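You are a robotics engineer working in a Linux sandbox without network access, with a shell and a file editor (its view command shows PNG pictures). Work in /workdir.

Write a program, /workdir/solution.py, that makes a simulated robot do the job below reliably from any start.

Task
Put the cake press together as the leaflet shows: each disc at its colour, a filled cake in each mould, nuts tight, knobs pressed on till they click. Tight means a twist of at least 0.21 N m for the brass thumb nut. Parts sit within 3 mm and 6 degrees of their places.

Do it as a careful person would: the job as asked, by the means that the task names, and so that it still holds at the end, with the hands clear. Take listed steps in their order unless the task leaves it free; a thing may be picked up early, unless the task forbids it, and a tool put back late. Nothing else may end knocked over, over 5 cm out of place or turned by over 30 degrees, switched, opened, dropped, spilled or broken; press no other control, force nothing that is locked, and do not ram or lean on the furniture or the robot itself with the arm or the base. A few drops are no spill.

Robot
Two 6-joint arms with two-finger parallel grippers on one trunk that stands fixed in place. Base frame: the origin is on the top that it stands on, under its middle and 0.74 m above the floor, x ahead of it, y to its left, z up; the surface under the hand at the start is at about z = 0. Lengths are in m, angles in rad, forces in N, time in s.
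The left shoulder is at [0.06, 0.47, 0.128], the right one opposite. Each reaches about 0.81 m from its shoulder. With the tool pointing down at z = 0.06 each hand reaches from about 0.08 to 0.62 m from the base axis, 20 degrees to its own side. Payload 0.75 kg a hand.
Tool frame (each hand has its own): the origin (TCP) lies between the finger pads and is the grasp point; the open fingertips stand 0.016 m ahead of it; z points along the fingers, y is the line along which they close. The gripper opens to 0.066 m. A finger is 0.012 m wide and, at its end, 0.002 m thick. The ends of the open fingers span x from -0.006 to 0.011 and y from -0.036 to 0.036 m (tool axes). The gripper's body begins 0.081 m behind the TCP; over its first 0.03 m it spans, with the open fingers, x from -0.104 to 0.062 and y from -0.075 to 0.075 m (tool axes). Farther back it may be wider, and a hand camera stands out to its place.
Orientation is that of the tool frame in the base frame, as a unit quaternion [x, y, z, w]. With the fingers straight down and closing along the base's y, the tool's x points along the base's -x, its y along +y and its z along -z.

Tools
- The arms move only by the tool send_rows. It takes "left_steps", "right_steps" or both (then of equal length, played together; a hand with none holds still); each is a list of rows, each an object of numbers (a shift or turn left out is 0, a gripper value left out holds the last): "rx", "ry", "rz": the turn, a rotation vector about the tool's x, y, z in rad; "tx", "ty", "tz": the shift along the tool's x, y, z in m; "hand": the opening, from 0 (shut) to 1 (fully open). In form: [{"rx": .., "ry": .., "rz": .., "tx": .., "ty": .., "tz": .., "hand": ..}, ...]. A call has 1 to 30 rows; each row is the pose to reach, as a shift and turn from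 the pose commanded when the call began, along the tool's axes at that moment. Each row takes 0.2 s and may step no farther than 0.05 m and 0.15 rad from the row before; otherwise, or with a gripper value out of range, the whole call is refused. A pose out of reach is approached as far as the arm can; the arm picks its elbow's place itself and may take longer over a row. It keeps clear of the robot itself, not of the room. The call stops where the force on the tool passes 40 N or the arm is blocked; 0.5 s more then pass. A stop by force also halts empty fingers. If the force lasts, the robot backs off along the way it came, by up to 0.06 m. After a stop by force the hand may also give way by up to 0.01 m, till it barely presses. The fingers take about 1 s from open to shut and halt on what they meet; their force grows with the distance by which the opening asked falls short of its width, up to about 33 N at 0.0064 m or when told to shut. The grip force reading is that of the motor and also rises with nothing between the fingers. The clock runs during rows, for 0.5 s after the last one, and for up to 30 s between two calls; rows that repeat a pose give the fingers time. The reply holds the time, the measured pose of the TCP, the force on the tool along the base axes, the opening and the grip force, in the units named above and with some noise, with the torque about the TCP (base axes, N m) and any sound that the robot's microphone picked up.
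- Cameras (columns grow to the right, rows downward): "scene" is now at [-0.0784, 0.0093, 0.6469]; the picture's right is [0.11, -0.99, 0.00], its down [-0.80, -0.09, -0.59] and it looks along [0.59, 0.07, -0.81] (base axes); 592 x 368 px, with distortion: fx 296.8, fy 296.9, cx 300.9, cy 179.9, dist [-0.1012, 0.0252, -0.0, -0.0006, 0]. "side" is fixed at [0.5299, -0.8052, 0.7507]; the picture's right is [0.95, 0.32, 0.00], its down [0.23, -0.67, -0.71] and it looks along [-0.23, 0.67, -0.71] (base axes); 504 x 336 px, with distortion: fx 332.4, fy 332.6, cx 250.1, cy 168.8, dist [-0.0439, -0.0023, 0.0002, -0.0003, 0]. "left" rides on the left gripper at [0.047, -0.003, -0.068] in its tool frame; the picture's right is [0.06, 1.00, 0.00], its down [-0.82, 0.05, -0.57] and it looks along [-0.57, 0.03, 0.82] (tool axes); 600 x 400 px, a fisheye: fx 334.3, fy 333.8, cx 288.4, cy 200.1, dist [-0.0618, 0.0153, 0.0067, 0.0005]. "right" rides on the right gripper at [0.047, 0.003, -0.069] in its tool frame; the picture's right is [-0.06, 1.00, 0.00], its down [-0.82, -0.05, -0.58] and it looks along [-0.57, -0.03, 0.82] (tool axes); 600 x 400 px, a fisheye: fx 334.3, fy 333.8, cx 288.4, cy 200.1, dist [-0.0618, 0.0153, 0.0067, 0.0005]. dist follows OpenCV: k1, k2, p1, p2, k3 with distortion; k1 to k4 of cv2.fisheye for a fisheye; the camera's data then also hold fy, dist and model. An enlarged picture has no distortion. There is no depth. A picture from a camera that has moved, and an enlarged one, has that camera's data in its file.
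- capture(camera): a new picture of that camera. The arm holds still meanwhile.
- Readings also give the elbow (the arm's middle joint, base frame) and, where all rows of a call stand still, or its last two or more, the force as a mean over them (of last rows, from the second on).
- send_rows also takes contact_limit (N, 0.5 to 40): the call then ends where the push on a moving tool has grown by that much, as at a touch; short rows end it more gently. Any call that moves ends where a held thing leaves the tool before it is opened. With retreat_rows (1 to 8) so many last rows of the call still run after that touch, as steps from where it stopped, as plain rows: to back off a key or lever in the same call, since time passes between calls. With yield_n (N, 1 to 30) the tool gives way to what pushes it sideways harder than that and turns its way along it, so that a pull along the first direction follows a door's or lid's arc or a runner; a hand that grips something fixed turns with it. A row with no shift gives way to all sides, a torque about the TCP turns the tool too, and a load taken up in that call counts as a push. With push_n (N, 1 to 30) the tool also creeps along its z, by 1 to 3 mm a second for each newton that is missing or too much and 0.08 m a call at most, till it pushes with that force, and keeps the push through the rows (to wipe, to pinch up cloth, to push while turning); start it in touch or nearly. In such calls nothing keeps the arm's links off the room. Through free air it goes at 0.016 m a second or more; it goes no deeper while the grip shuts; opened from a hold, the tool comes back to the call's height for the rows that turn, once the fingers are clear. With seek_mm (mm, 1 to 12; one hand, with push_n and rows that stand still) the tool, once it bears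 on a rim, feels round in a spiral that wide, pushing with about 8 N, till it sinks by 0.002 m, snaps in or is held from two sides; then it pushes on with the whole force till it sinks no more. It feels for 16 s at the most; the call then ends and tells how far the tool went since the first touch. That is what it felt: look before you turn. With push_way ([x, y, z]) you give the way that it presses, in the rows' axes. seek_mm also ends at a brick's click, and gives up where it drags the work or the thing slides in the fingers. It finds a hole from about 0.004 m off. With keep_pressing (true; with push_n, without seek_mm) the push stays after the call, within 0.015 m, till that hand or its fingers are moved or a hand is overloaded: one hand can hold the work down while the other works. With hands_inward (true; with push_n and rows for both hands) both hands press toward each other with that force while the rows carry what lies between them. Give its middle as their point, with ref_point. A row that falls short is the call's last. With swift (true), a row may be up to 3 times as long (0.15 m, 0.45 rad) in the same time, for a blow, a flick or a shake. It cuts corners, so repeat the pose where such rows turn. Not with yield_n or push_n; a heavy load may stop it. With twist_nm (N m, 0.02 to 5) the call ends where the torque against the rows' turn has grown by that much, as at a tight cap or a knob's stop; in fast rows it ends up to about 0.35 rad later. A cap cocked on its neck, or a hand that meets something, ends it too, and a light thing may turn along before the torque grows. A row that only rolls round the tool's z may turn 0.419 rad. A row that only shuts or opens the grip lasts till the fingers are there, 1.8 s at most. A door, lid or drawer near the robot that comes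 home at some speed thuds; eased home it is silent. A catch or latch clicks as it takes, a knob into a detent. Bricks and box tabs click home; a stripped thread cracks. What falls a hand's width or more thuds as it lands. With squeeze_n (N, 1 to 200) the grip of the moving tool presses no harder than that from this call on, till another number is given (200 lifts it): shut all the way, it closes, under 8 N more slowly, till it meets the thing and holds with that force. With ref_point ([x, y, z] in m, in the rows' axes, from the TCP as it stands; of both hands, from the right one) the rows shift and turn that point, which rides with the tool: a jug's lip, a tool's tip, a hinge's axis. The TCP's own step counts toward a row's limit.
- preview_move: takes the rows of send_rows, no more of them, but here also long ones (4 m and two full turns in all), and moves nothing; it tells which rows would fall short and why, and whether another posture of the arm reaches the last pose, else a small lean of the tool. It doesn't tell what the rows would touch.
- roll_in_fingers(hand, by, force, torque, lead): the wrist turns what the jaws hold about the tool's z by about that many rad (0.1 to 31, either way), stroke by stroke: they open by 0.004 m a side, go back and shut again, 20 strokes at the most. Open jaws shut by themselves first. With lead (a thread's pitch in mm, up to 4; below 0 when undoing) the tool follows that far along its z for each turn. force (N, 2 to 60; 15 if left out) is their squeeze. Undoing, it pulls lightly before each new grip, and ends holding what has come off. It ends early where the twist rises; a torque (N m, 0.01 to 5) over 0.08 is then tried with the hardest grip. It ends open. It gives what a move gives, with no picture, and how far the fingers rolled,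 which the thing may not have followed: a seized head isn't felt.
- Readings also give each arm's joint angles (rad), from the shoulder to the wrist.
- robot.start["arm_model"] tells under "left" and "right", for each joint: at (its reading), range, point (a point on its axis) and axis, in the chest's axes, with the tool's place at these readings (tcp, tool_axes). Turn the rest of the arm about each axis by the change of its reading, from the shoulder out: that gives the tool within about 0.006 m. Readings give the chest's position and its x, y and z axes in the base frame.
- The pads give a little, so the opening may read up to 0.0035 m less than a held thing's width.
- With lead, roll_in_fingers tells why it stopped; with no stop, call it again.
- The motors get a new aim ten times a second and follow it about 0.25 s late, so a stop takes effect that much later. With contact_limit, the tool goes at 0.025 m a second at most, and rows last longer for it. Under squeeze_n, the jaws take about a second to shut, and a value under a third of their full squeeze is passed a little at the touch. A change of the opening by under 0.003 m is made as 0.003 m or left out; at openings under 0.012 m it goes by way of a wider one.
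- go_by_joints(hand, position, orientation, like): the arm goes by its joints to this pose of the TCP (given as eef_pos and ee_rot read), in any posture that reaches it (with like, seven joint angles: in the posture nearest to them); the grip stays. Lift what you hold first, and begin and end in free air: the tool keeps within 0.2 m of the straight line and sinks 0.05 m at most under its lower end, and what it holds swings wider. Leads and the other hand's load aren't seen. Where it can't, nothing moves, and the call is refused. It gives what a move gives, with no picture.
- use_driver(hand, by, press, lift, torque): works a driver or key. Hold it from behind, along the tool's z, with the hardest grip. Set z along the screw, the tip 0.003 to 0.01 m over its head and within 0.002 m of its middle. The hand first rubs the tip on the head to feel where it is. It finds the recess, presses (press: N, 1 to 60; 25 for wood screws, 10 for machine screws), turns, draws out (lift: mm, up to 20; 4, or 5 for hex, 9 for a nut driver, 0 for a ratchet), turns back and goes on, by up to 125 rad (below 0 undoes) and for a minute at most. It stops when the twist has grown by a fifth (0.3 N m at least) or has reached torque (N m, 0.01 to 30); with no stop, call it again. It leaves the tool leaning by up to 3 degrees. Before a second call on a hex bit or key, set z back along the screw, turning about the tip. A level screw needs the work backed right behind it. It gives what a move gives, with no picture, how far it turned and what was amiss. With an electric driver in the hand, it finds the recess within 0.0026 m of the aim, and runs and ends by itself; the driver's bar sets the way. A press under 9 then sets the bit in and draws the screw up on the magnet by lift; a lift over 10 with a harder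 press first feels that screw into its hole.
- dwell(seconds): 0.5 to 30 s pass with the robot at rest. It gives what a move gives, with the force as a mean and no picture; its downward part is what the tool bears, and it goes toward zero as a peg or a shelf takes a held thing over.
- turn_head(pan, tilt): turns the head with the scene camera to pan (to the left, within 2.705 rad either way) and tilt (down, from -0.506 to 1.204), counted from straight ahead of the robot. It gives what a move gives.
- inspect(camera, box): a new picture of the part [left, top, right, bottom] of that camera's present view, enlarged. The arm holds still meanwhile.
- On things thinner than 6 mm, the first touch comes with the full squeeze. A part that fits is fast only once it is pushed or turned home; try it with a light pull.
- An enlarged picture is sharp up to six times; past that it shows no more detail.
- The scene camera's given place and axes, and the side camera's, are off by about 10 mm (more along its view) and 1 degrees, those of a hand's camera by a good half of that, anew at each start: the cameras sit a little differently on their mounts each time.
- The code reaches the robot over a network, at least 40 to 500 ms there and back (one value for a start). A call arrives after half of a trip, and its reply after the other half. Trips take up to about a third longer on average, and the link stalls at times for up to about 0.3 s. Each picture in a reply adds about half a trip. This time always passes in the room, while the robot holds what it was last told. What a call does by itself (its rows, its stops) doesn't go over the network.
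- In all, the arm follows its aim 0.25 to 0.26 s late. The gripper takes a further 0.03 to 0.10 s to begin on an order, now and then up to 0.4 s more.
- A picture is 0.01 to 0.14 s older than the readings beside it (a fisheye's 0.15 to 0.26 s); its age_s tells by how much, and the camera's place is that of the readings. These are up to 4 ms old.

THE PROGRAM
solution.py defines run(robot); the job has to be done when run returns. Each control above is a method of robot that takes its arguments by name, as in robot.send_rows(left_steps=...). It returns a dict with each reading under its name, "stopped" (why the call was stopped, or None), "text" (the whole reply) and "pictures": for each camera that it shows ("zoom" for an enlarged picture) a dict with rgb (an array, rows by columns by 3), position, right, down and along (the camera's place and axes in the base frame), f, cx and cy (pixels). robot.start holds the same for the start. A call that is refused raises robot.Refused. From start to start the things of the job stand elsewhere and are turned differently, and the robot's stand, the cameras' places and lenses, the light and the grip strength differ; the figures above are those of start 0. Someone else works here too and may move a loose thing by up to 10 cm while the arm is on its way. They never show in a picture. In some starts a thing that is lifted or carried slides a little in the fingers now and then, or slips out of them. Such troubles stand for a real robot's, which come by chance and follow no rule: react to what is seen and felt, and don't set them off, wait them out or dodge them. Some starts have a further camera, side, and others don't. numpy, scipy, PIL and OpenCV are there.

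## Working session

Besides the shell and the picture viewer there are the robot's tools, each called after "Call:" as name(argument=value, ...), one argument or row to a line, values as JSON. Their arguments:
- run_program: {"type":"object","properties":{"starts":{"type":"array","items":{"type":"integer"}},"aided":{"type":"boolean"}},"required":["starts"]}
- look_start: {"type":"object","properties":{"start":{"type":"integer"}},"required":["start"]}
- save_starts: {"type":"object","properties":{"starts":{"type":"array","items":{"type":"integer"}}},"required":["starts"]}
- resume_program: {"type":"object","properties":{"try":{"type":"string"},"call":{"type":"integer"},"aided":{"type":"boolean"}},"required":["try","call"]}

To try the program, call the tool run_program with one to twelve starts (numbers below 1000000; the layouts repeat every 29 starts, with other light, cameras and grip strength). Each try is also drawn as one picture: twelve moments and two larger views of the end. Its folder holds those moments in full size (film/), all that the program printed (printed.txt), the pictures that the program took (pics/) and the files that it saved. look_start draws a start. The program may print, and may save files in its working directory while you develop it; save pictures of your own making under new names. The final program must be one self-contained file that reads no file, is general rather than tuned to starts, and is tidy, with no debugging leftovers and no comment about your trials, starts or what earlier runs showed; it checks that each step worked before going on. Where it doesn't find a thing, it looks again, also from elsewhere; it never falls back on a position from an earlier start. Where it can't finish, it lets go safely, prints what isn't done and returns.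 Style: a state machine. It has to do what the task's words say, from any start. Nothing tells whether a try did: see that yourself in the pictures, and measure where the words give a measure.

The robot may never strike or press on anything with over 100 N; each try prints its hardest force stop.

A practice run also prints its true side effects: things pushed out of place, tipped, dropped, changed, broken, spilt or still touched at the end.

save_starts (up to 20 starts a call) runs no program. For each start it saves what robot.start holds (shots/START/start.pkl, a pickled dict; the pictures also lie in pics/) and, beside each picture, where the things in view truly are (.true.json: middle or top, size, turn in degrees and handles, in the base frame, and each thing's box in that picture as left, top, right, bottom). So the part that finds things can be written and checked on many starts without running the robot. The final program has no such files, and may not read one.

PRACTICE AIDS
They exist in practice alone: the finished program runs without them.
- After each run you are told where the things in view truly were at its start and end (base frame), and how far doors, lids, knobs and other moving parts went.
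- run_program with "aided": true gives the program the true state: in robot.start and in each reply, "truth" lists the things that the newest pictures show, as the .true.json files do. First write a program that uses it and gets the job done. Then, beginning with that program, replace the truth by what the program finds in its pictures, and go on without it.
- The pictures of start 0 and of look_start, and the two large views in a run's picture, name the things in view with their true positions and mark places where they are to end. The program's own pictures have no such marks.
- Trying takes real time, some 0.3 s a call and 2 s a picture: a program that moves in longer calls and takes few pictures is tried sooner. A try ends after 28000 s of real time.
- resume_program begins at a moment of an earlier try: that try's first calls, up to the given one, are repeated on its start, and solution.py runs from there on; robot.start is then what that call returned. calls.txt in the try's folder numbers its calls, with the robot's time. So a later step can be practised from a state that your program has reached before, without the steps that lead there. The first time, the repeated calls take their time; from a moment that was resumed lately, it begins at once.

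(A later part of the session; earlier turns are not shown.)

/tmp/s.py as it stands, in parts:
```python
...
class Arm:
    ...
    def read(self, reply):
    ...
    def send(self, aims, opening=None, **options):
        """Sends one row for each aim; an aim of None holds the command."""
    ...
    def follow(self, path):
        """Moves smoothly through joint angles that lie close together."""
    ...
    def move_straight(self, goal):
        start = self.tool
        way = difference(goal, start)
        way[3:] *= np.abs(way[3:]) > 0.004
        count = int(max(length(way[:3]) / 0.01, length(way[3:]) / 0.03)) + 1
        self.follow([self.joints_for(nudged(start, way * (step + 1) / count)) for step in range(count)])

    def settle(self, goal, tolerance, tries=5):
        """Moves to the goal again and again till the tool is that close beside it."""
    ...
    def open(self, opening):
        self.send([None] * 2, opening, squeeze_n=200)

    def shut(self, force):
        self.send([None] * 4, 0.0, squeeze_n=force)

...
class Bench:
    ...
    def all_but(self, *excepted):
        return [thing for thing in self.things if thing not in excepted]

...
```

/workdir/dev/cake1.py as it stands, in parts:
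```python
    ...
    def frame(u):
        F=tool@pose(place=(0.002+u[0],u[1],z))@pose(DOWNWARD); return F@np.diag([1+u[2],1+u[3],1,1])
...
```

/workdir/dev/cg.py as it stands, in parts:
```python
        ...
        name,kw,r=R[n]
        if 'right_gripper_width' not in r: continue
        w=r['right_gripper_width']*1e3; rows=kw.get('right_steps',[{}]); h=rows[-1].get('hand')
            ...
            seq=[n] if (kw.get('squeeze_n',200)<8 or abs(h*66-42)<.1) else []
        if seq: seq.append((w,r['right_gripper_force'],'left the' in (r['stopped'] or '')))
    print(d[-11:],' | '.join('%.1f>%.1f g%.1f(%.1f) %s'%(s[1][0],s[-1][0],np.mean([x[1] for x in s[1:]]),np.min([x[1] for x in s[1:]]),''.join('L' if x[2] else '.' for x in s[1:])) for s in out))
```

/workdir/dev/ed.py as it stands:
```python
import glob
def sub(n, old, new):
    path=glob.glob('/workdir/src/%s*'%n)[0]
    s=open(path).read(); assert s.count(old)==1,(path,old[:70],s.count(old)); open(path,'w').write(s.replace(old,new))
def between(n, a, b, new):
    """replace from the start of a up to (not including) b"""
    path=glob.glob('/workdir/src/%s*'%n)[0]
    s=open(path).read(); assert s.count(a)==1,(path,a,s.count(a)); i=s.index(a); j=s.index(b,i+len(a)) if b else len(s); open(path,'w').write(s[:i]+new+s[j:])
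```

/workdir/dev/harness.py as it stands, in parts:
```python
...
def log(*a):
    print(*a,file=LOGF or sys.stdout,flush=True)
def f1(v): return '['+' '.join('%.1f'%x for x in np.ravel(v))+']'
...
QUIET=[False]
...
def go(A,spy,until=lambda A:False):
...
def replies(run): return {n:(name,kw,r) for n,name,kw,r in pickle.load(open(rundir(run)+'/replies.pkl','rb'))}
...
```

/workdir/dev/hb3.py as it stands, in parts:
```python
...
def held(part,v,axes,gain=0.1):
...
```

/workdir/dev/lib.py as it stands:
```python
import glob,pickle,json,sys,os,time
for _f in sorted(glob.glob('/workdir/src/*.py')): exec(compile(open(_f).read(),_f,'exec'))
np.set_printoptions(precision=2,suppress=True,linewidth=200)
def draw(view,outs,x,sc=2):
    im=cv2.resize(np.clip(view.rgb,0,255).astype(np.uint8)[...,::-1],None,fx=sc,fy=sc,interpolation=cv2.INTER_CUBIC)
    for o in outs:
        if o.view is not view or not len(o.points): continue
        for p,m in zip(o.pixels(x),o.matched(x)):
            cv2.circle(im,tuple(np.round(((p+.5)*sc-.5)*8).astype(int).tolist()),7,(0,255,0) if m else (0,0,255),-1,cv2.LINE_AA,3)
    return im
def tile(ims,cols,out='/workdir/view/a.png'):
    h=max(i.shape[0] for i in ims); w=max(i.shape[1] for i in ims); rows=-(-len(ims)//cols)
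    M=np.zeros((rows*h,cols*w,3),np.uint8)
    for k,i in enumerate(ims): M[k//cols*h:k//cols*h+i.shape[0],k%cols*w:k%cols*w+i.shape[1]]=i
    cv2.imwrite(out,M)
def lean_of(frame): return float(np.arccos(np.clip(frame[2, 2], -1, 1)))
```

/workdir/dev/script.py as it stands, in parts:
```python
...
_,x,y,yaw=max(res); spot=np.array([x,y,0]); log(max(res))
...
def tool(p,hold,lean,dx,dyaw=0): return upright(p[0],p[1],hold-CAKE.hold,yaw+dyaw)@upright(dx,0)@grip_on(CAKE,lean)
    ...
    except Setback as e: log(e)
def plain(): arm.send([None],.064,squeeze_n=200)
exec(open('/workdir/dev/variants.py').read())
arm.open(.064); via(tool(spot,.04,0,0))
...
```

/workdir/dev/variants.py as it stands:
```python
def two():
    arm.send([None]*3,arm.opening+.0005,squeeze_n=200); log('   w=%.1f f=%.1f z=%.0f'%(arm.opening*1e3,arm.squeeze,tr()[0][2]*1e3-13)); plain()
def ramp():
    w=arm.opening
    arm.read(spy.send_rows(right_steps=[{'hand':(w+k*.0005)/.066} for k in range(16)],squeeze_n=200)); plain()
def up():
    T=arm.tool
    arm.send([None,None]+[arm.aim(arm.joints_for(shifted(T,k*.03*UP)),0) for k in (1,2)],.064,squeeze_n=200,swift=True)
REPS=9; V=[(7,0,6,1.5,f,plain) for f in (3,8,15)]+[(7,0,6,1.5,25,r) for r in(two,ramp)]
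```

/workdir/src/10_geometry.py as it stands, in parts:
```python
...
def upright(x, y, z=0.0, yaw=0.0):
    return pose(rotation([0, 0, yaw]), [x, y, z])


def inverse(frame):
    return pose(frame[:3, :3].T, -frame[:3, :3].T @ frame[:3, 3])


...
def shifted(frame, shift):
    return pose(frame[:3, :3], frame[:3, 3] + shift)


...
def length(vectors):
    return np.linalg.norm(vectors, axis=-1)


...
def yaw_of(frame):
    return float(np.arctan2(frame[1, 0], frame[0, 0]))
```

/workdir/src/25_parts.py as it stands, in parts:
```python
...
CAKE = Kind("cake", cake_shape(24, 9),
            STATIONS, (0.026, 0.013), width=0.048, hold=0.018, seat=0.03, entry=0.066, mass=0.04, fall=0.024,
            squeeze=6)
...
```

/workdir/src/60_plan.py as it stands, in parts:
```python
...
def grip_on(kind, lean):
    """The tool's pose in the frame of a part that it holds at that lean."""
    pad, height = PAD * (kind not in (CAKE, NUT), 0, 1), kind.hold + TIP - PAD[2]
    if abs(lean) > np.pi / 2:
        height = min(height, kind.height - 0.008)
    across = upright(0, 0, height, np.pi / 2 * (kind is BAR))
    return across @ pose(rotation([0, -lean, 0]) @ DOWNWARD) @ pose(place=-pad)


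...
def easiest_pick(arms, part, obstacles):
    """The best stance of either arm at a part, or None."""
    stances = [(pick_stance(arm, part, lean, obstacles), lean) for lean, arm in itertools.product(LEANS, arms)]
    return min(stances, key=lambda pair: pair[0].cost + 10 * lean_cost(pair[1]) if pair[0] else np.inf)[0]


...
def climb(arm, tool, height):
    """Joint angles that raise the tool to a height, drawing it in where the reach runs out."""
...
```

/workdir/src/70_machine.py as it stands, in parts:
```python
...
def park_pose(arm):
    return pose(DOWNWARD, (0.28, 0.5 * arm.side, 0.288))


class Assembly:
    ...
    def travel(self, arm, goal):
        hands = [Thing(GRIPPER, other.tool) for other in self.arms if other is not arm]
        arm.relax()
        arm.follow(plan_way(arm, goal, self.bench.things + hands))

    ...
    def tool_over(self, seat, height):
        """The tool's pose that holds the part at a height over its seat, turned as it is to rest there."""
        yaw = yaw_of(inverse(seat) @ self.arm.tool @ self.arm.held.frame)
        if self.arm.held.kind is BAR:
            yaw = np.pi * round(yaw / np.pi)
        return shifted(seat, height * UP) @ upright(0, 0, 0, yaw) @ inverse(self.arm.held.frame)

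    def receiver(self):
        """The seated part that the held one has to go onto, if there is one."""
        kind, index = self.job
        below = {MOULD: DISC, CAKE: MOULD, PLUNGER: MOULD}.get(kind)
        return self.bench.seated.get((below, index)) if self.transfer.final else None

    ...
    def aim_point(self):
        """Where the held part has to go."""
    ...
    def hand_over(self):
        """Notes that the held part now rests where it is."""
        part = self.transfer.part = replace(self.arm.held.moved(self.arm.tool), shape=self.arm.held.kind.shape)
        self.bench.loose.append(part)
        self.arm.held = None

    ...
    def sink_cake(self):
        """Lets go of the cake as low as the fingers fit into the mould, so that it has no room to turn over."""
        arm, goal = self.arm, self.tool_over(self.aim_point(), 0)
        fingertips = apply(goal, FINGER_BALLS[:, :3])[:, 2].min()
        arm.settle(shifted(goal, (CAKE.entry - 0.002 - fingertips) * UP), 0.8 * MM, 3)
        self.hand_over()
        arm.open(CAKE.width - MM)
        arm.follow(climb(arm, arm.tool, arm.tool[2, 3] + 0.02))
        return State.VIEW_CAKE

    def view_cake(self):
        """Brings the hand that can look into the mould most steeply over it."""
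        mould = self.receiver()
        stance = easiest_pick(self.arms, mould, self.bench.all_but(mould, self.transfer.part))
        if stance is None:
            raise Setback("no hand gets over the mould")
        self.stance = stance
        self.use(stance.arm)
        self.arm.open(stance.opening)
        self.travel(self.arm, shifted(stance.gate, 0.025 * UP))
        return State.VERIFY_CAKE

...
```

```bash
cd /workdir/dev
cat > t.py <<'E'
from ed import *
sub('25','hold=0.018, seat=0.03, entry=0.066, mass=0.04, fall=0.024,','hold=0.0125, seat=0.03, entry=0.066, mass=0.04, fall=0.029,')
sub('60','PAD * (kind not in (CAKE, NUT), 0, 1)','PAD * (kind is not NUT, 0, 1)')
between('70','        arm.settle(shifted(goal, (CAKE.entry - 0.002','    def view_cake','''        arm.settle(shifted(goal, (CAKE.entry - 0.006 - fingertips) * UP), 0.8 * MM, 3)
        self.hand_over()
        arm.open(arm.opening + 0.002)
        arm.shut(CAKE.squeeze)
        arm.follow(climb(arm, arm.tool, arm.tool[2, 3] + 0.025))
        return State.VIEW_CAKE

''')
E
python t.py; cat > cake9.py <<'E'
import harness
harness.QUIET[0]=True
b=A.bench; L,R=A.arms
exec(open('/workdir/dev/variants.py').read())
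def tr(name='cake'):
    c=min([x for x in spy.last['truth'] if name in x['name']],key=lambda x:length(np.array(x['centre'])[:2]-seat[:2]))
    return np.array(c['centre'])-(.0007,0,0)-seat,c['tilt']
for index,reps in REPS:
    go(A,spy,until=lambda A:A.state is State.SINK_CAKE and A.job[1]==index)
    seat=A.transfer.goal[:3,3]; mould=A.receiver(); gate=A.stance.gate; grip=grip_on(CAKE,A.transfer.lean); held=R.held
    ms=easiest_pick([L],mould,b.all_but(mould)); hy=yaw_of(R.tool@inverse(grip))
    def aside(arm,T): arm.move_straight(shifted(T,np.array([-.03,.2*arm.side,.03])))
    for rep in range(reps):
        n=len(spy.replies); A.sink_cake(); rs=[r[3] for r in spy.replies[n:]]; k=[i for i,r in enumerate(spy.replies[n:]) if 'squeeze_n' in r[2]][0]
        p,t=tr(); m=tr('mould')[0]; spy.last=rs[k-1]; q,t0=tr()
        log('S%d l%.0f n%d w%.1f>%.1f>%.1f f%.1f fall %.0f t%d'%(index,A.transfer.lean/DEG,k,*[r['right_gripper_width']*1e3 for r in rs[k-1:k+2]],rs[k-1]['right_gripper_force'],q[2]*1e3-13,t0),'end',f1(p*1e3),'tilt',t,'mould',f1(m*1e3))
        if rep==reps-1: break
        b.loose.remove(A.transfer.part); R.open(.06); R.move_straight(shifted(gate,.06*UP)); aside(R,shifted(gate,.06*UP))
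        top=shifted(ms.tool,.125*UP)
        if rep==0: L.open(.066); A.travel(L,top)
        else: L.move_straight(top)
        L.move_straight(ms.tool); L.send([None]*2,0,squeeze_n=200); L.move_straight(top); aside(L,top)
        p=tr()[0]; T=upright(*(seat+p*(1,1,0)),hy)@grip
        R.move_straight(shifted(T,.11*UP)); R.settle(T,.8*MM,3); R.shut(CAKE.squeeze); R.held=replace(held,frame=inverse(R.tool)@upright(*(seat+p*(1,1,0)),hy)); R.held.frame[1,3]=0
        R.move_straight(shifted(T,.11*UP)); aside(R,shifted(T,.11*UP))
        L.move_straight(top); S=shifted(ms.tool,(seat-mould.place)*(1,1,0)); L.settle(shifted(S,.018*UP),.8*MM,2); L.move_straight(S); L.open(.066); L.move_straight(top); aside(L,top)
        mould.frame[:2,3]=seat[:2]+tr('mould')[0][:2]; ms=replace(ms,way=np.array([shifted(S,(mould.place-seat)*(1,1,0))]))
        R.move_straight(shifted(T,.11*UP)); R.settle(A.tool_over(A.aim_point(),.039),.8*MM,2)
    A.travel(L,park_pose(L)); A.state=State.VIEW_CAKE
go(A,spy,until=lambda A:A.state is State.CHOOSE)
E
echo "REPS=[(0,14),(1,10)]" > variants.py; cp cake9.py script.py
```

```text
(no output)
```

Call:
resume_program(
  try="037_start25",
  call=206,
  aided=true,
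)

```text
start 25: the program crashed; ended at 1400 s after 326 calls; force stops 0; side effects: none; picture: runs/049_start25/film.png
truly, at the start (base frame, m): red pattern disc middle [0.375, 0.375, 0.007], turned -65.0 degrees; tall ring mould middle [0.285, 0.484, 0.025], turned 4.0 degrees; filled cake middle [0.283, -0.291, 0.017], turned -92.0 degrees; plunger middle [0.06, 0.096, 0.057], turned 83.0 degrees; yellow pattern disc middle [0.549, 0.3, 0.007], turned 170.0 degrees; tall ring mould middle [0.376, 0.468, 0.025], turned 160.0 degrees; filled cake middle [0.358, -0.294, 0.017], turned -22.0 degrees; plunger middle [0.389, -0.119, 0.057], turned -163.0 degrees; green pattern disc middle [0.246, 0.313, 0.007], turned 93.0 degrees; tall ring mould middle [0.55, 0.451, 0.025], turned 136.0 degrees; filled cake middle [0.433, -0.297, 0.017], turned 48.0 degrees; plunger middle [0.398, -0.007, 0.057], turned 116.0 degrees; guide bar middle [0.21, 0.059, 0.006], turned -89.0 degrees; black knob middle [0.082, 0.289, 0.014], turned 88.0 degrees; black knob middle [0.006, 0.286, 0.014], turned -85.0 degrees; black knob middle [0.217, 0.42, 0.014], turned -161.0 degrees
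truly, at the end (base frame, m): tall ring mould middle [0.3, -0.017, 0.041], turned -56.0 degrees; filled cake middle [0.283, -0.291, 0.017], turned -92.0 degrees; plunger middle [0.06, 0.096, 0.057], turned 83.0 degrees; yellow pattern disc middle [0.3, 0.066, 0.023], turned 40.0 degrees; tall ring mould middle [0.299, 0.147, 0.041], turned 98.0 degrees; filled cake middle [0.358, -0.294, 0.017], turned -22.0 degrees; plunger middle [0.389, -0.119, 0.057], turned -163.0 degrees; green pattern disc middle [0.3, -0.017, 0.023], turned 43.0 degrees; tall ring mould middle [0.299, 0.066, 0.041], turned 76.0 degrees; filled cake middle [0.298, 0.146, 0.043], turned 132.0 degrees; plunger middle [0.398, -0.007, 0.057], turned 116.0 degrees; guide bar middle [0.21, 0.059, 0.006], turned -89.0 degrees; black knob middle [0.082, 0.289, 0.014], turned 88.0 degrees; black knob middle [0.006, 0.286, 0.014], turned -85.0 degrees; black knob middle [0.217, 0.42, 0.014], turned -161.0 degrees; brass thumb nut middle [0.107, -0.068, 0.009], turned -116.0 degrees
Traceback (most recent call last):
  File "solution.py", line 6, in run
    exec(open('/workdir/dev/script.py').read(),dict(globals(),A=A,spy=spy))
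    ~~~~^^^^^^^^^^^^^^^^^^^^^^^^^^^^^^^^^^^^^^^^^^^^^^^^^^^^^^^^^^^^^^^^^^^
  File "<string>", line 22, in <module>
  File "/workdir/src/40_arm.py", line 268, in move_straight
    self.follow([self.joints_for(nudged(start, way * (step + 1) / count)) for step in range(count)])
    ~~~~~~~~~~~^^^^^^^^^^^^^^^^^^^^^^^^^^^^^^^^^^^^^^^^^^^^^^^^^^^^^^^^^^^^^^^^^^^^^^^^^^^^^^^^^^^^^
  File "/workdir/src/40_arm.py", line 261, in follow
    raise Setback(f"the {self.hand} arm was stopped: {reply['stopped']}")
lib.Setback: the left arm was stopped: stopped in row 7 (left hand): the held thing left the tool; the commanded pose is now the measured one
```

```bash
cd /workdir/dev; grep -E "^S[0-9]|!!|#[0-9]+ send" ../runs/049*/log.txt | cut -c1-130
```

```text
S0 l30 n3 w41.3>42.6>0.0 f4.0 fall 20 t1 end [1.9 2.1 13.0] tilt 0 mould [-0.1 0.1 11.0]
S0 l30 n3 w41.3>43.2>0.0 f4.2 fall 20 t0 end [-3.1 0.1 13.0] tilt 0 mould [-0.1 -0.9 11.0]
S0 l30 n2 w40.9>43.2>0.0 f4.6 fall 19 t0 end [2.9 -0.9 13.0] tilt 0 mould [-0.1 -0.9 11.0]
S0 l30 n3 w41.3>43.2>0.0 f4.9 fall 20 t1 end [-0.1 -2.9 13.0] tilt 0 mould [-0.1 0.1 11.0]
S0 l30 n3 w41.3>42.9>0.0 f4.6 fall 20 t0 end [2.9 -2.9 13.0] tilt 0 mould [0.9 -1.9 11.0]
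S0 l30 n2 w41.3>42.6>0.0 f3.8 fall 18 t1 end [-0.1 -1.9 13.0] tilt 0 mould [-1.1 0.1 11.0]
S0 l30 n3 w41.3>43.6>0.0 f3.1 fall 19 t1 end [-2.1 2.1 13.0] tilt 0 mould [-1.1 0.1 11.0]
S0 l30 n1 w40.9>42.9>0.0 f4.1 fall 19 t0 end [-3.1 0.1 13.0] tilt 0 mould [-0.1 0.1 11.0]
S0 l30 n3 w40.6>42.6>0.0 f3.2 fall 20 t1 end [0.9 -1.9 13.0] tilt 0 mould [-0.1 0.1 11.0]
S0 l30 n1 w40.6>42.2>0.0 f4.8 fall 20 t0 end [-2.1 1.1 13.0] tilt 0 mould [-0.1 1.1 11.0]
S0 l30 n2 w41.3>41.9>0.0 f4.0 fall 22 t1 end [-2.1 -0.9 13.0] tilt 0 mould [-1.1 1.1 11.0]
    #532 send_rows: stopped in row 7 (left hand): the held thing left the tool; the commanded pose is now the measured one
```

```bash
cd /workdir; ls; wc -l src/*.py; cat dev/script.py | head -20; cat dev/wrapper.py; cat dev/resume.txt
```

```text
dev
pics
runs
shots
solution.py
src
src_030
src_037
start0
view
    15 src/00_head.py
    65 src/10_geometry.py
   147 src/20_shapes.py
   175 src/25_parts.py
   191 src/30_vision.py
   229 src/35_measure.py
   331 src/40_arm.py
   141 src/50_bench.py
   310 src/60_plan.py
   557 src/70_machine.py
  2161 total
import harness
harness.QUIET[0]=True
b=A.bench; L,R=A.arms
exec(open('/workdir/dev/variants.py').read())
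def tr(name='cake'):
    c=min([x for x in spy.last['truth'] if name in x['name']],key=lambda x:length(np.array(x['centre'])[:2]-seat[:2]))
    return np.array(c['centre'])-(.0007,0,0)-seat,c['tilt']
for index,reps in REPS:
    go(A,spy,until=lambda A:A.state is State.SINK_CAKE and A.job[1]==index)
    seat=A.transfer.goal[:3,3]; mould=A.receiver(); gate=A.stance.gate; grip=grip_on(CAKE,A.transfer.lean); held=R.held
    ms=easiest_pick([L],mould,b.all_but(mould)); hy=yaw_of(R.tool@inverse(grip))
    def aside(arm,T): arm.move_straight(shifted(T,np.array([-.03,.2*arm.side,.03])))
    for rep in range(reps):
        n=len(spy.replies); A.sink_cake(); rs=[r[3] for r in spy.replies[n:]]; k=[i for i,r in enumerate(spy.replies[n:]) if 'squeeze_n' in r[2]][0]
        p,t=tr(); m=tr('mould')[0]; spy.last=rs[k-1]; q,t0=tr()
        log('S%d l%.0f n%d w%.1f>%.1f>%.1f f%.1f fall %.0f t%d'%(index,A.transfer.lean/DEG,k,*[r['right_gripper_width']*1e3 for r in rs[k-1:k+2]],rs[k-1]['right_gripper_force'],q[2]*1e3-13,t0),'end',f1(p*1e3),'tilt',t,'mould',f1(m*1e3))
        if rep==reps-1: break
        b.loose.remove(A.transfer.part); R.open(.06); R.move_straight(shifted(gate,.06*UP)); aside(R,shifted(gate,.06*UP))
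        top=shifted(ms.tool,.125*UP)
        if rep==0: L.open(.066); A.travel(L,top)
import sys; sys.path.insert(0,'/workdir/dev')
from harness import *
def run(robot):
    ck=open('/workdir/dev/resume.txt').read().split()
    A,spy=begin(robot,glob.glob(rundir(ck[0])+'/ck/%s*'%ck[1])[0] if ck and robot.start.get('clock',1)>0 else None)
    exec(open('/workdir/dev/script.py').read(),dict(globals(),A=A,spy=spy))
037_start25 0206_CHOOSE
```

```bash
cd /workdir; cat src/00_head.py src/10_geometry.py src/20_shapes.py src/25_parts.py
```

```text
"""Assembles the cake press with two arms."""

import itertools
from collections import Counter
from contextlib import suppress
from copy import copy
from dataclasses import dataclass, replace
from enum import Enum
from functools import cache, partial

import cv2
import numpy as np
from scipy.optimize import least_squares
from scipy.sparse.csgraph import dijkstra
from scipy.spatial.transform import Rotation
# ---------------------------------------------------------------------------
# Rigid motions
# ---------------------------------------------------------------------------

MM = 0.001
DEG = np.pi / 180
UP = np.array([0.0, 0.0, 1.0])


def rotation(vector):
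    """The rotation matrix of a rotation vector."""
    return cv2.Rodrigues(np.asarray(vector, float))[0]


def rotation_vector(matrix):
    return Rotation.from_matrix(matrix).as_rotvec()


def pose(matrix=None, place=None):
    result = np.eye(4)
    if matrix is not None:
        result[:3, :3] = matrix
    if place is not None:
        result[:3, 3] = place
    return result


def upright(x, y, z=0.0, yaw=0.0):
    return pose(rotation([0, 0, yaw]), [x, y, z])


def inverse(frame):
    return pose(frame[:3, :3].T, -frame[:3, :3].T @ frame[:3, 3])


def apply(frame, points):
    return np.asarray(points, float) @ frame[:3, :3].T + frame[:3, 3]


def shifted(frame, shift):
    return pose(frame[:3, :3], frame[:3, 3] + shift)


def nudged(frame, twist):
    """The frame shifted by twist[:3] and turned about its own origin by twist[3:]."""
    return pose(rotation(twist[3:]) @ frame[:3, :3], frame[:3, 3] + twist[:3])


def difference(frame, reference):
    """The twist that nudges the reference into the frame."""
    turn = rotation_vector(frame[:3, :3] @ reference[:3, :3].T)
    return np.r_[frame[:3, 3] - reference[:3, 3], turn]


def length(vectors):
    return np.linalg.norm(vectors, axis=-1)


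def unit(vectors):
    vectors = np.asarray(vectors, float)
    return vectors / np.maximum(length(vectors)[..., None], 1e-12)


def yaw_of(frame):
    return float(np.arctan2(frame[1, 0], frame[0, 0]))
# ---------------------------------------------------------------------------
# Shapes of the parts
# ---------------------------------------------------------------------------

class Shape:
    """A part as the edges that a camera sees of it and the solids that it fills.

    Sizes are given in millimetres, in a frame whose origin is the middle of the underside.
    """

    def __init__(self, spacing=2.0, roughness=1.0):
        self.spacing = spacing
        self.roughness = roughness   # how many times farther its edges stray than those of a machined part
        self.points = np.zeros((0, 3))
        self.tangents = np.zeros((0, 3))
        self.walls = []
        self.skin = None
        self.cylinders = []
        self.boxes = []

    def _add(self, points, tangents):
        self.points = np.vstack([self.points, points * MM])
        self.tangents = np.vstack([self.tangents, tangents])
        return self

    def circle(self, radius, z, at=(0, 0)):
        count = max(12, int(2 * np.pi * radius / self.spacing))
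        angle = np.arange(count) * 2 * np.pi / count
        cos, sin = np.cos(angle), np.sin(angle)
        points = np.c_[at[0] + radius * cos, at[1] + radius * sin, np.full(count, z)]
        return self._add(points, np.c_[-sin, cos, np.zeros(count)])

    def line(self, start, end, spacing=None):
        start, end = np.array(start, float), np.array(end, float)
        count = max(2, int(length(end - start) / (spacing or self.spacing)) - 1)
        share = (np.arange(count)[:, None] + 1) / (count + 1)
        return self._add(start + share * (end - start), np.tile(unit(end - start), (count, 1)))

    def rectangle(self, xs, ys, z, spacing=None):
        corners = [(xs[0], ys[0], z), (xs[1], ys[0], z), (xs[1], ys[1], z), (xs[0], ys[1], z)]
        for index in range(4):
            self.line(corners[index - 1], corners[index], spacing)
        return self

    def cylinder(self, radius, low, high, at=(0, 0), bore=0.0, outlined=True):
        self.cylinders.append(np.array([at[0], at[1], radius, low, high, bore]) * MM)
        if outlined:
            self.walls.append(np.array([at[0], at[1], radius, low, high]) * MM)
        return self

    def turned(self, radii, heights, squash=1.0):
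        """A smooth, rounded body of this profile, which shows no edge but its silhouette."""
        angle = np.arange(0, 360, 3)[:, None] * DEG
        rings = np.broadcast_arrays(radii * np.cos(angle), radii * np.sin(angle) * squash, heights)
        self.skin = np.stack(rings, -1).reshape(-1, 3) * MM
        return self

    def box(self, xs, ys, zs):
        self.boxes.append(np.array([xs, ys, zs], float).T * MM)
        return self

    def outline(self, eye):
        """Points on the edges and silhouettes seen from the eye, and the tangents there."""
        points, tangents = [self.points], [self.tangents]
        for x, y, radius, low, high in self.walls:
            distance = np.hypot(eye[0] - x, eye[1] - y)
            if distance < 1.2 * radius:
                continue
            count = max(1, int((high - low) / (self.spacing * MM)) - 1)
            heights = low + (np.arange(count) + 1) / (count + 1) * (high - low)
            for side in (-1, 1):
                angle = np.arctan2(eye[1] - y, eye[0] - x) + side * np.arccos(radius / distance)
                foot = [x + radius * np.cos(angle), y + radius * np.sin(angle), 0]
                points.append(foot + heights[:, None] * UP)
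                tangents.append(np.tile(side * UP, (count, 1)))
        points, tangents = np.vstack(points), np.vstack(tangents)
        seen = ~self.hides(eye, points, -0.15 * MM)
        points, tangents = points[seen], tangents[seen]
        if self.skin is not None:
            points, tangents = map(np.vstack, zip((points, tangents), self.silhouette(eye)))
        return points, tangents

    def silhouette(self, eye):
        """Evenly spaced points round the smooth body as seen from the eye, and the tangents there."""
        sight = self.skin.mean(0) - eye
        across = np.linalg.svd(sight[None])[2][1:]
        flat = (self.skin - eye) @ across.T * (sight @ sight / ((self.skin - eye) @ sight))[:, None] / MM
        rim = cv2.convexHull(np.float32(flat), returnPoints=False)[:, 0]
        rim = np.r_[rim, rim[0]]
        way = np.r_[0, np.cumsum(length(np.diff(flat[rim], axis=0)))]
        steps = np.linspace(0, way[-1], int(way[-1] / self.spacing), endpoint=False)
        points = np.array([np.interp(steps, way, values) for values in self.skin[rim].T]).T
        rays = unit(points - eye)
        return points, unit(np.roll(rays, -1, 0) - np.roll(rays, 1, 0))

    def hides(self, eye, points, margin):
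        """Which points the solids, grown by the margin, hide from the eye."""
        way = points - eye
        way[np.abs(way) < 1e-9] = 1e-9
        hidden = np.zeros(len(points), bool)
        skin = 0.15 * MM
        for x, y, radius, low, high, bore in self.cylinders:
            ends = (np.array([[low + skin], [high - skin]]) - eye[2]) / way[:, 2]
            enter, leave = circle_crossings(eye[:2] - (x, y), way[:, :2], radius + margin)
            enter = np.maximum(np.maximum(enter, ends.min(0)), 0)
            leave = np.minimum(np.minimum(leave, ends.max(0)), 1)
            inside = enter < leave
            if bore:
                first, last = circle_crossings(eye[:2] - (x, y), way[:, :2], bore - margin)
                inside &= (enter < first) | (leave > last)
            hidden |= inside
        for box in self.boxes:
            grown = box + np.array([[-1], [1]]) * [margin, margin, -skin]
            ends = (grown[:, None] - eye) / way
            hidden |= np.maximum(ends.min(0).max(1), 0) < np.minimum(ends.max(0).min(1), 1)
        return hidden

    def bounds(self):
        """The lowest and the highest corner of a box round the solids."""
        corners = [corner for box in self.boxes for corner in box]
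        for x, y, radius, low, high, _ in self.cylinders:
            corners += [(x - radius, y - radius, low), (x + radius, y + radius, high)]
        return np.min(corners, 0), np.max(corners, 0)

    def distance(self, points):
        """How far each point is from the solids, counting bores as filled."""
        nearest = np.full(points.shape[:-1], np.inf)
        for x, y, radius, low, high, _ in self.cylinders:
            across = np.hypot(points[..., 0] - x, points[..., 1] - y) - radius
            along = np.maximum(low - points[..., 2], points[..., 2] - high)
            outside = np.hypot(np.maximum(across, 0), np.maximum(along, 0))
            nearest = np.minimum(nearest, outside + np.minimum(np.maximum(across, along), 0))
        for box in self.boxes:
            excess = np.maximum(box[0] - points, points - box[1])
            outside = length(np.maximum(excess, 0))
            nearest = np.minimum(nearest, outside + np.minimum(excess.max(-1), 0))
        return nearest


def circle_crossings(start, ways, radius):
    """Where lines from one start enter and leave a circle about the origin."""
    square = (ways ** 2).sum(1)
    middle = -(ways @ start) / square
    half = np.sqrt(np.maximum(middle ** 2 - (start @ start - radius ** 2) / square, 0))
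    return middle - half, middle + half




STATIONS = (82, 0, -82)
POSTS = (138, -138)
MARK_X = -43
SHOULDERS = {"left": (60, 470), "right": (60, -470)}


def plate_shape():
    shape = Shape().box((-55.9, 42.1), (-158.1, 158.1), (0, 15.8)).box((-13, 13), (-180, 180), (0, 9))
    for z in (1.4, 15.1):
        shape.rectangle((-55.3, 41.4), (-157.5, 157.5), z, spacing=3)
    for y in STATIONS:
        shape.rectangle((MARK_X - 8, MARK_X + 8.1), (y - 22, y + 22), 16.4)
        shape.cylinder(4.8, 16, 20, (0, y)).cylinder(3.15, 16, 22.3, (0, y), outlined=False)
        shape.circle(4.8, 20, (0, y)).circle(3.15, 22.3, (0, y))
    for y in POSTS:
        shape.cylinder(9, 16, 102.1, (0, y)).cylinder(3.8, 102.1, 124, (0, y))
        shape.circle(9, 16.3, (0, y)).circle(9, 102.1, (0, y)).circle(3, 125, (0, y))
    return shape


def bar_shape():
    shape = Shape().box((-16, 16), (-155, 155), (0, 12))
    for z in (0, 12):
        shape.rectangle((-16, 16), (-155, 155), z, spacing=3)
    for y in STATIONS + POSTS:
        shape.circle(7.05 if y in STATIONS else 4.7, 12, (0, y))
    return shape


def cake_shape(radius, widest, squash=1.0):
    slope = np.arange(-90, 91, 10) * DEG
    shape = Shape(roughness=2).cylinder(24, 0, 26, outlined=False)
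    return shape.turned(radius - 8 + 8 * np.cos(slope), widest + 13 * np.sin(slope), squash)


def knob_shape():
    shape = Shape(1.5, roughness=1.2).turned((10.3, 15.8, 15.8, 14, 8), (0, 10.8, 20, 25, 27))
    for radius, low, high in ((15.9, 10.8, 20), (14, 20, 25), (10.3, 0, 10.8)):
        shape.cylinder(radius, low, high, outlined=False)
    return shape.circle(3.5, 0).circle(10.3, 0).circle(14, 25)


def tray_shape():
    shape = Shape().box((-128, 128), (-55, 55), (0, 4))
    for side in (-1, 1):
        shape.box(sorted((side * 116, side * 128)), (-55, 55), (0, 12))
        shape.box((-128, 128), sorted((side * 44, side * 55)), (0, 12))
    return shape


def stand_shape():
    """The fixed parts of the robot: the feet of the arms and of the head's mast."""
    shape = Shape().cylinder(50, 0, 42, outlined=False).cylinder(31, 0, 107, outlined=False)
    shape.box((-34, 34), (-34, 34), (0, 62))
    for x, y in SHOULDERS.values():
        inward = -np.sign(y)
        shape.cylinder(101, 0, 10, (x, y), outlined=False).cylinder(72, 0, 85, (x, y), outlined=False)
        shape.cylinder(60, 0, 165, (x, y), outlined=False).box((x - 200, x), (y - 55, y + 55), (0, 80))
        shape.line((x - 42, y + inward * 101.3, 0), (x + 42, y + inward * 101.3, 0))
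        shape.line((x - 42, y + inward * 101.3, 0), (x - 88, y + inward * 55.3, 0))
        shape.line((x + 42, y + inward * 101.3, 0), (x + 101.3, y + inward * 42, 0))
        shape.line((x + 101.5, y - 42, 10), (x + 101.5, y + 42, 10))
    return shape


PLATE = plate_shape()
STAND = stand_shape()
MAST = Shape().box((-18, 18), (-18, 18), (0, 600))
MAST_POSE = pose(rotation([0, -18.8 * DEG, 0]), (-0.003, 0, 0.105))
TRAY = tray_shape()
TRAY_FLOOR = 0.004
LEAFLET = Shape().box((-3, 100), (-215, 215), (0, 300))
LEAFLET_LEAN = 33 * DEG
WALL = Shape().box((750, 900), (-900, 900), (0, 900))
TABLE = np.array([[-0.075, -0.64], [0.74, 0.64]])
WOOD = np.array([0.75, 0.60, 0.40])


@dataclass(frozen=True, eq=False)
class Kind:
    """A kind of part: what it looks like, how it is held and where it goes (m)."""

    name: str
    shape: Shape
    places: tuple   # along the plate, in mm
    ring: tuple     # radius and height of its clearest circle
    width: float    # between the fingers
    hold: float     # height of the fingertips over its underside
    seat: float     # height of its underside when in place
    entry: float    # height of its underside where it meets what it fits onto
    mass: float
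    fall: float = 0.0    # how far over its seat it is when the fingers near what it goes into
    perch: float = 0.0   # how far over its seat it rests till it is screwed or pressed home
    squeeze: float = 200   # the hardest grip that it bears, in N
    rests: tuple = ()      # how it lies after a fall: its tilt in degrees, and how high its origin is then

    @property
    def height(self):
        return self.shape.bounds()[1][2]

    @property
    def middle(self):
        """The middle of its widest piece."""
        return UP * (np.mean(self.shape.cylinders[0][3:5]) if self.shape.cylinders else self.height / 2)

    def resting_poses(self, spot, step):
        """Every way, to a step in degrees, in which it can rest with its middle over a spot."""
        poses = []
        for tilt, height in ((0, 0), *self.rests):
            for yaw in range(0, 360, step) if tilt % 180 else [0]:
                turn = rotation(yaw * DEG * UP) @ rotation([tilt * DEG, 0, 0])
                poses.append(pose(turn, spot + height * UP - turn @ self.middle * (1, 1, 0)))
        return poses


DISC = Kind("disc", Shape().cylinder(25.6, 1.2, 11.7).cylinder(23.8, 11.7, 14, outlined=False)
            .circle(5.5, 0).circle(25.6, 1.2).circle(25.6, 11.7).circle(23.8, 14),
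            STATIONS, (0.0255, 0.012), width=0.0512, hold=0.004, seat=0.016, entry=0.0225, mass=0.03,
            rests=((90, 0.0256), (180, 0.014)))
MOULD = Kind("mould", Shape().cylinder(28.9, 0, 50, bore=26.55)
             .circle(28.9, 0).circle(26.55, 0).circle(28.9, 50).circle(26.55, 50),
             STATIONS, (0.028, 0.05), width=0.0578, hold=0.032, seat=0.016, entry=0.03, mass=0.08,
             rests=((90, 0.029),))
CAKE = Kind("cake", cake_shape(24, 9),
            STATIONS, (0.026, 0.013), width=0.048, hold=0.0125, seat=0.03, entry=0.066, mass=0.04, fall=0.029,
            squeeze=6)
PLUNGER = Kind("plunger", Shape().cylinder(25.6, 0.5, 11.7).cylinder(5.95, 11.7, 101)
               .cylinder(3.85, 101, 110).cylinder(2, 110, 114, outlined=False)
               .circle(25.6, 0.5).circle(25.6, 11.7).circle(5.95, 11.7).circle(5.95, 101),
               STATIONS, (0.0256, 0.0117), width=0.0119, hold=0.06, seat=0.056, entry=0.066, mass=0.06,
               rests=((102, 0.0273),))
BAR = Kind("bar", bar_shape(),
           (0,), (0.007, 0.012), width=0.032, hold=0.003, seat=0.102, entry=0.17, mass=0.25)
NUT = Kind("nut", Shape(1.5).cylinder(14.3, 7.8, 18.1).cylinder(9, 0, 7.8)
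           .circle(4.3, 0).circle(9, 0).circle(14.3, 7.8).circle(14.3, 18.1).circle(4.3, 18.1),
           POSTS, (0.0143, 0.018), width=0.029, hold=0.007, seat=0.114, entry=0.125, mass=0.04, perch=0.0075,
           rests=((47, 0.0058), (90, 0.0146), (180, 0.0181)))
KNOB = Kind("knob", knob_shape(),
            STATIONS, (0.0165, 0.018), width=0.032, hold=0.01, seat=0.157, entry=0.17, mass=0.02, perch=0.002,
            rests=((90, 0.016), (180, 0.027)))
KINDS = (DISC, MOULD, CAKE, PLUNGER, BAR, NUT, KNOB)
HELD_CAKE = cake_shape(24, 9, 0.89)
SUNK_CAKE = cake_shape(23.5, 12)   # as it looks at the bottom of a mould
MOULD_MOUTH = Shape().cylinder(60, 49, 50, bore=27, outlined=False)


@dataclass(eq=False)
class Thing:
    """A shape at a pose in the room."""

    shape: Shape
    frame: np.ndarray
    kind: Kind = None
    colour: np.ndarray = None
    match: float = 0.0   # the share of its outline that a picture bore out

    @property
    def place(self):
        return self.frame[:3, 3]

    @property
    def fallen(self):
        return self.frame[2, 2] < 0.8

    @property
    def on_side(self):
        return abs(self.frame[2, 2]) < 0.8

    def moved(self, motion):
        return replace(self, frame=motion @ self.frame)

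    def distance(self, points):
        return self.shape.distance(apply(inverse(self.frame), points))
```

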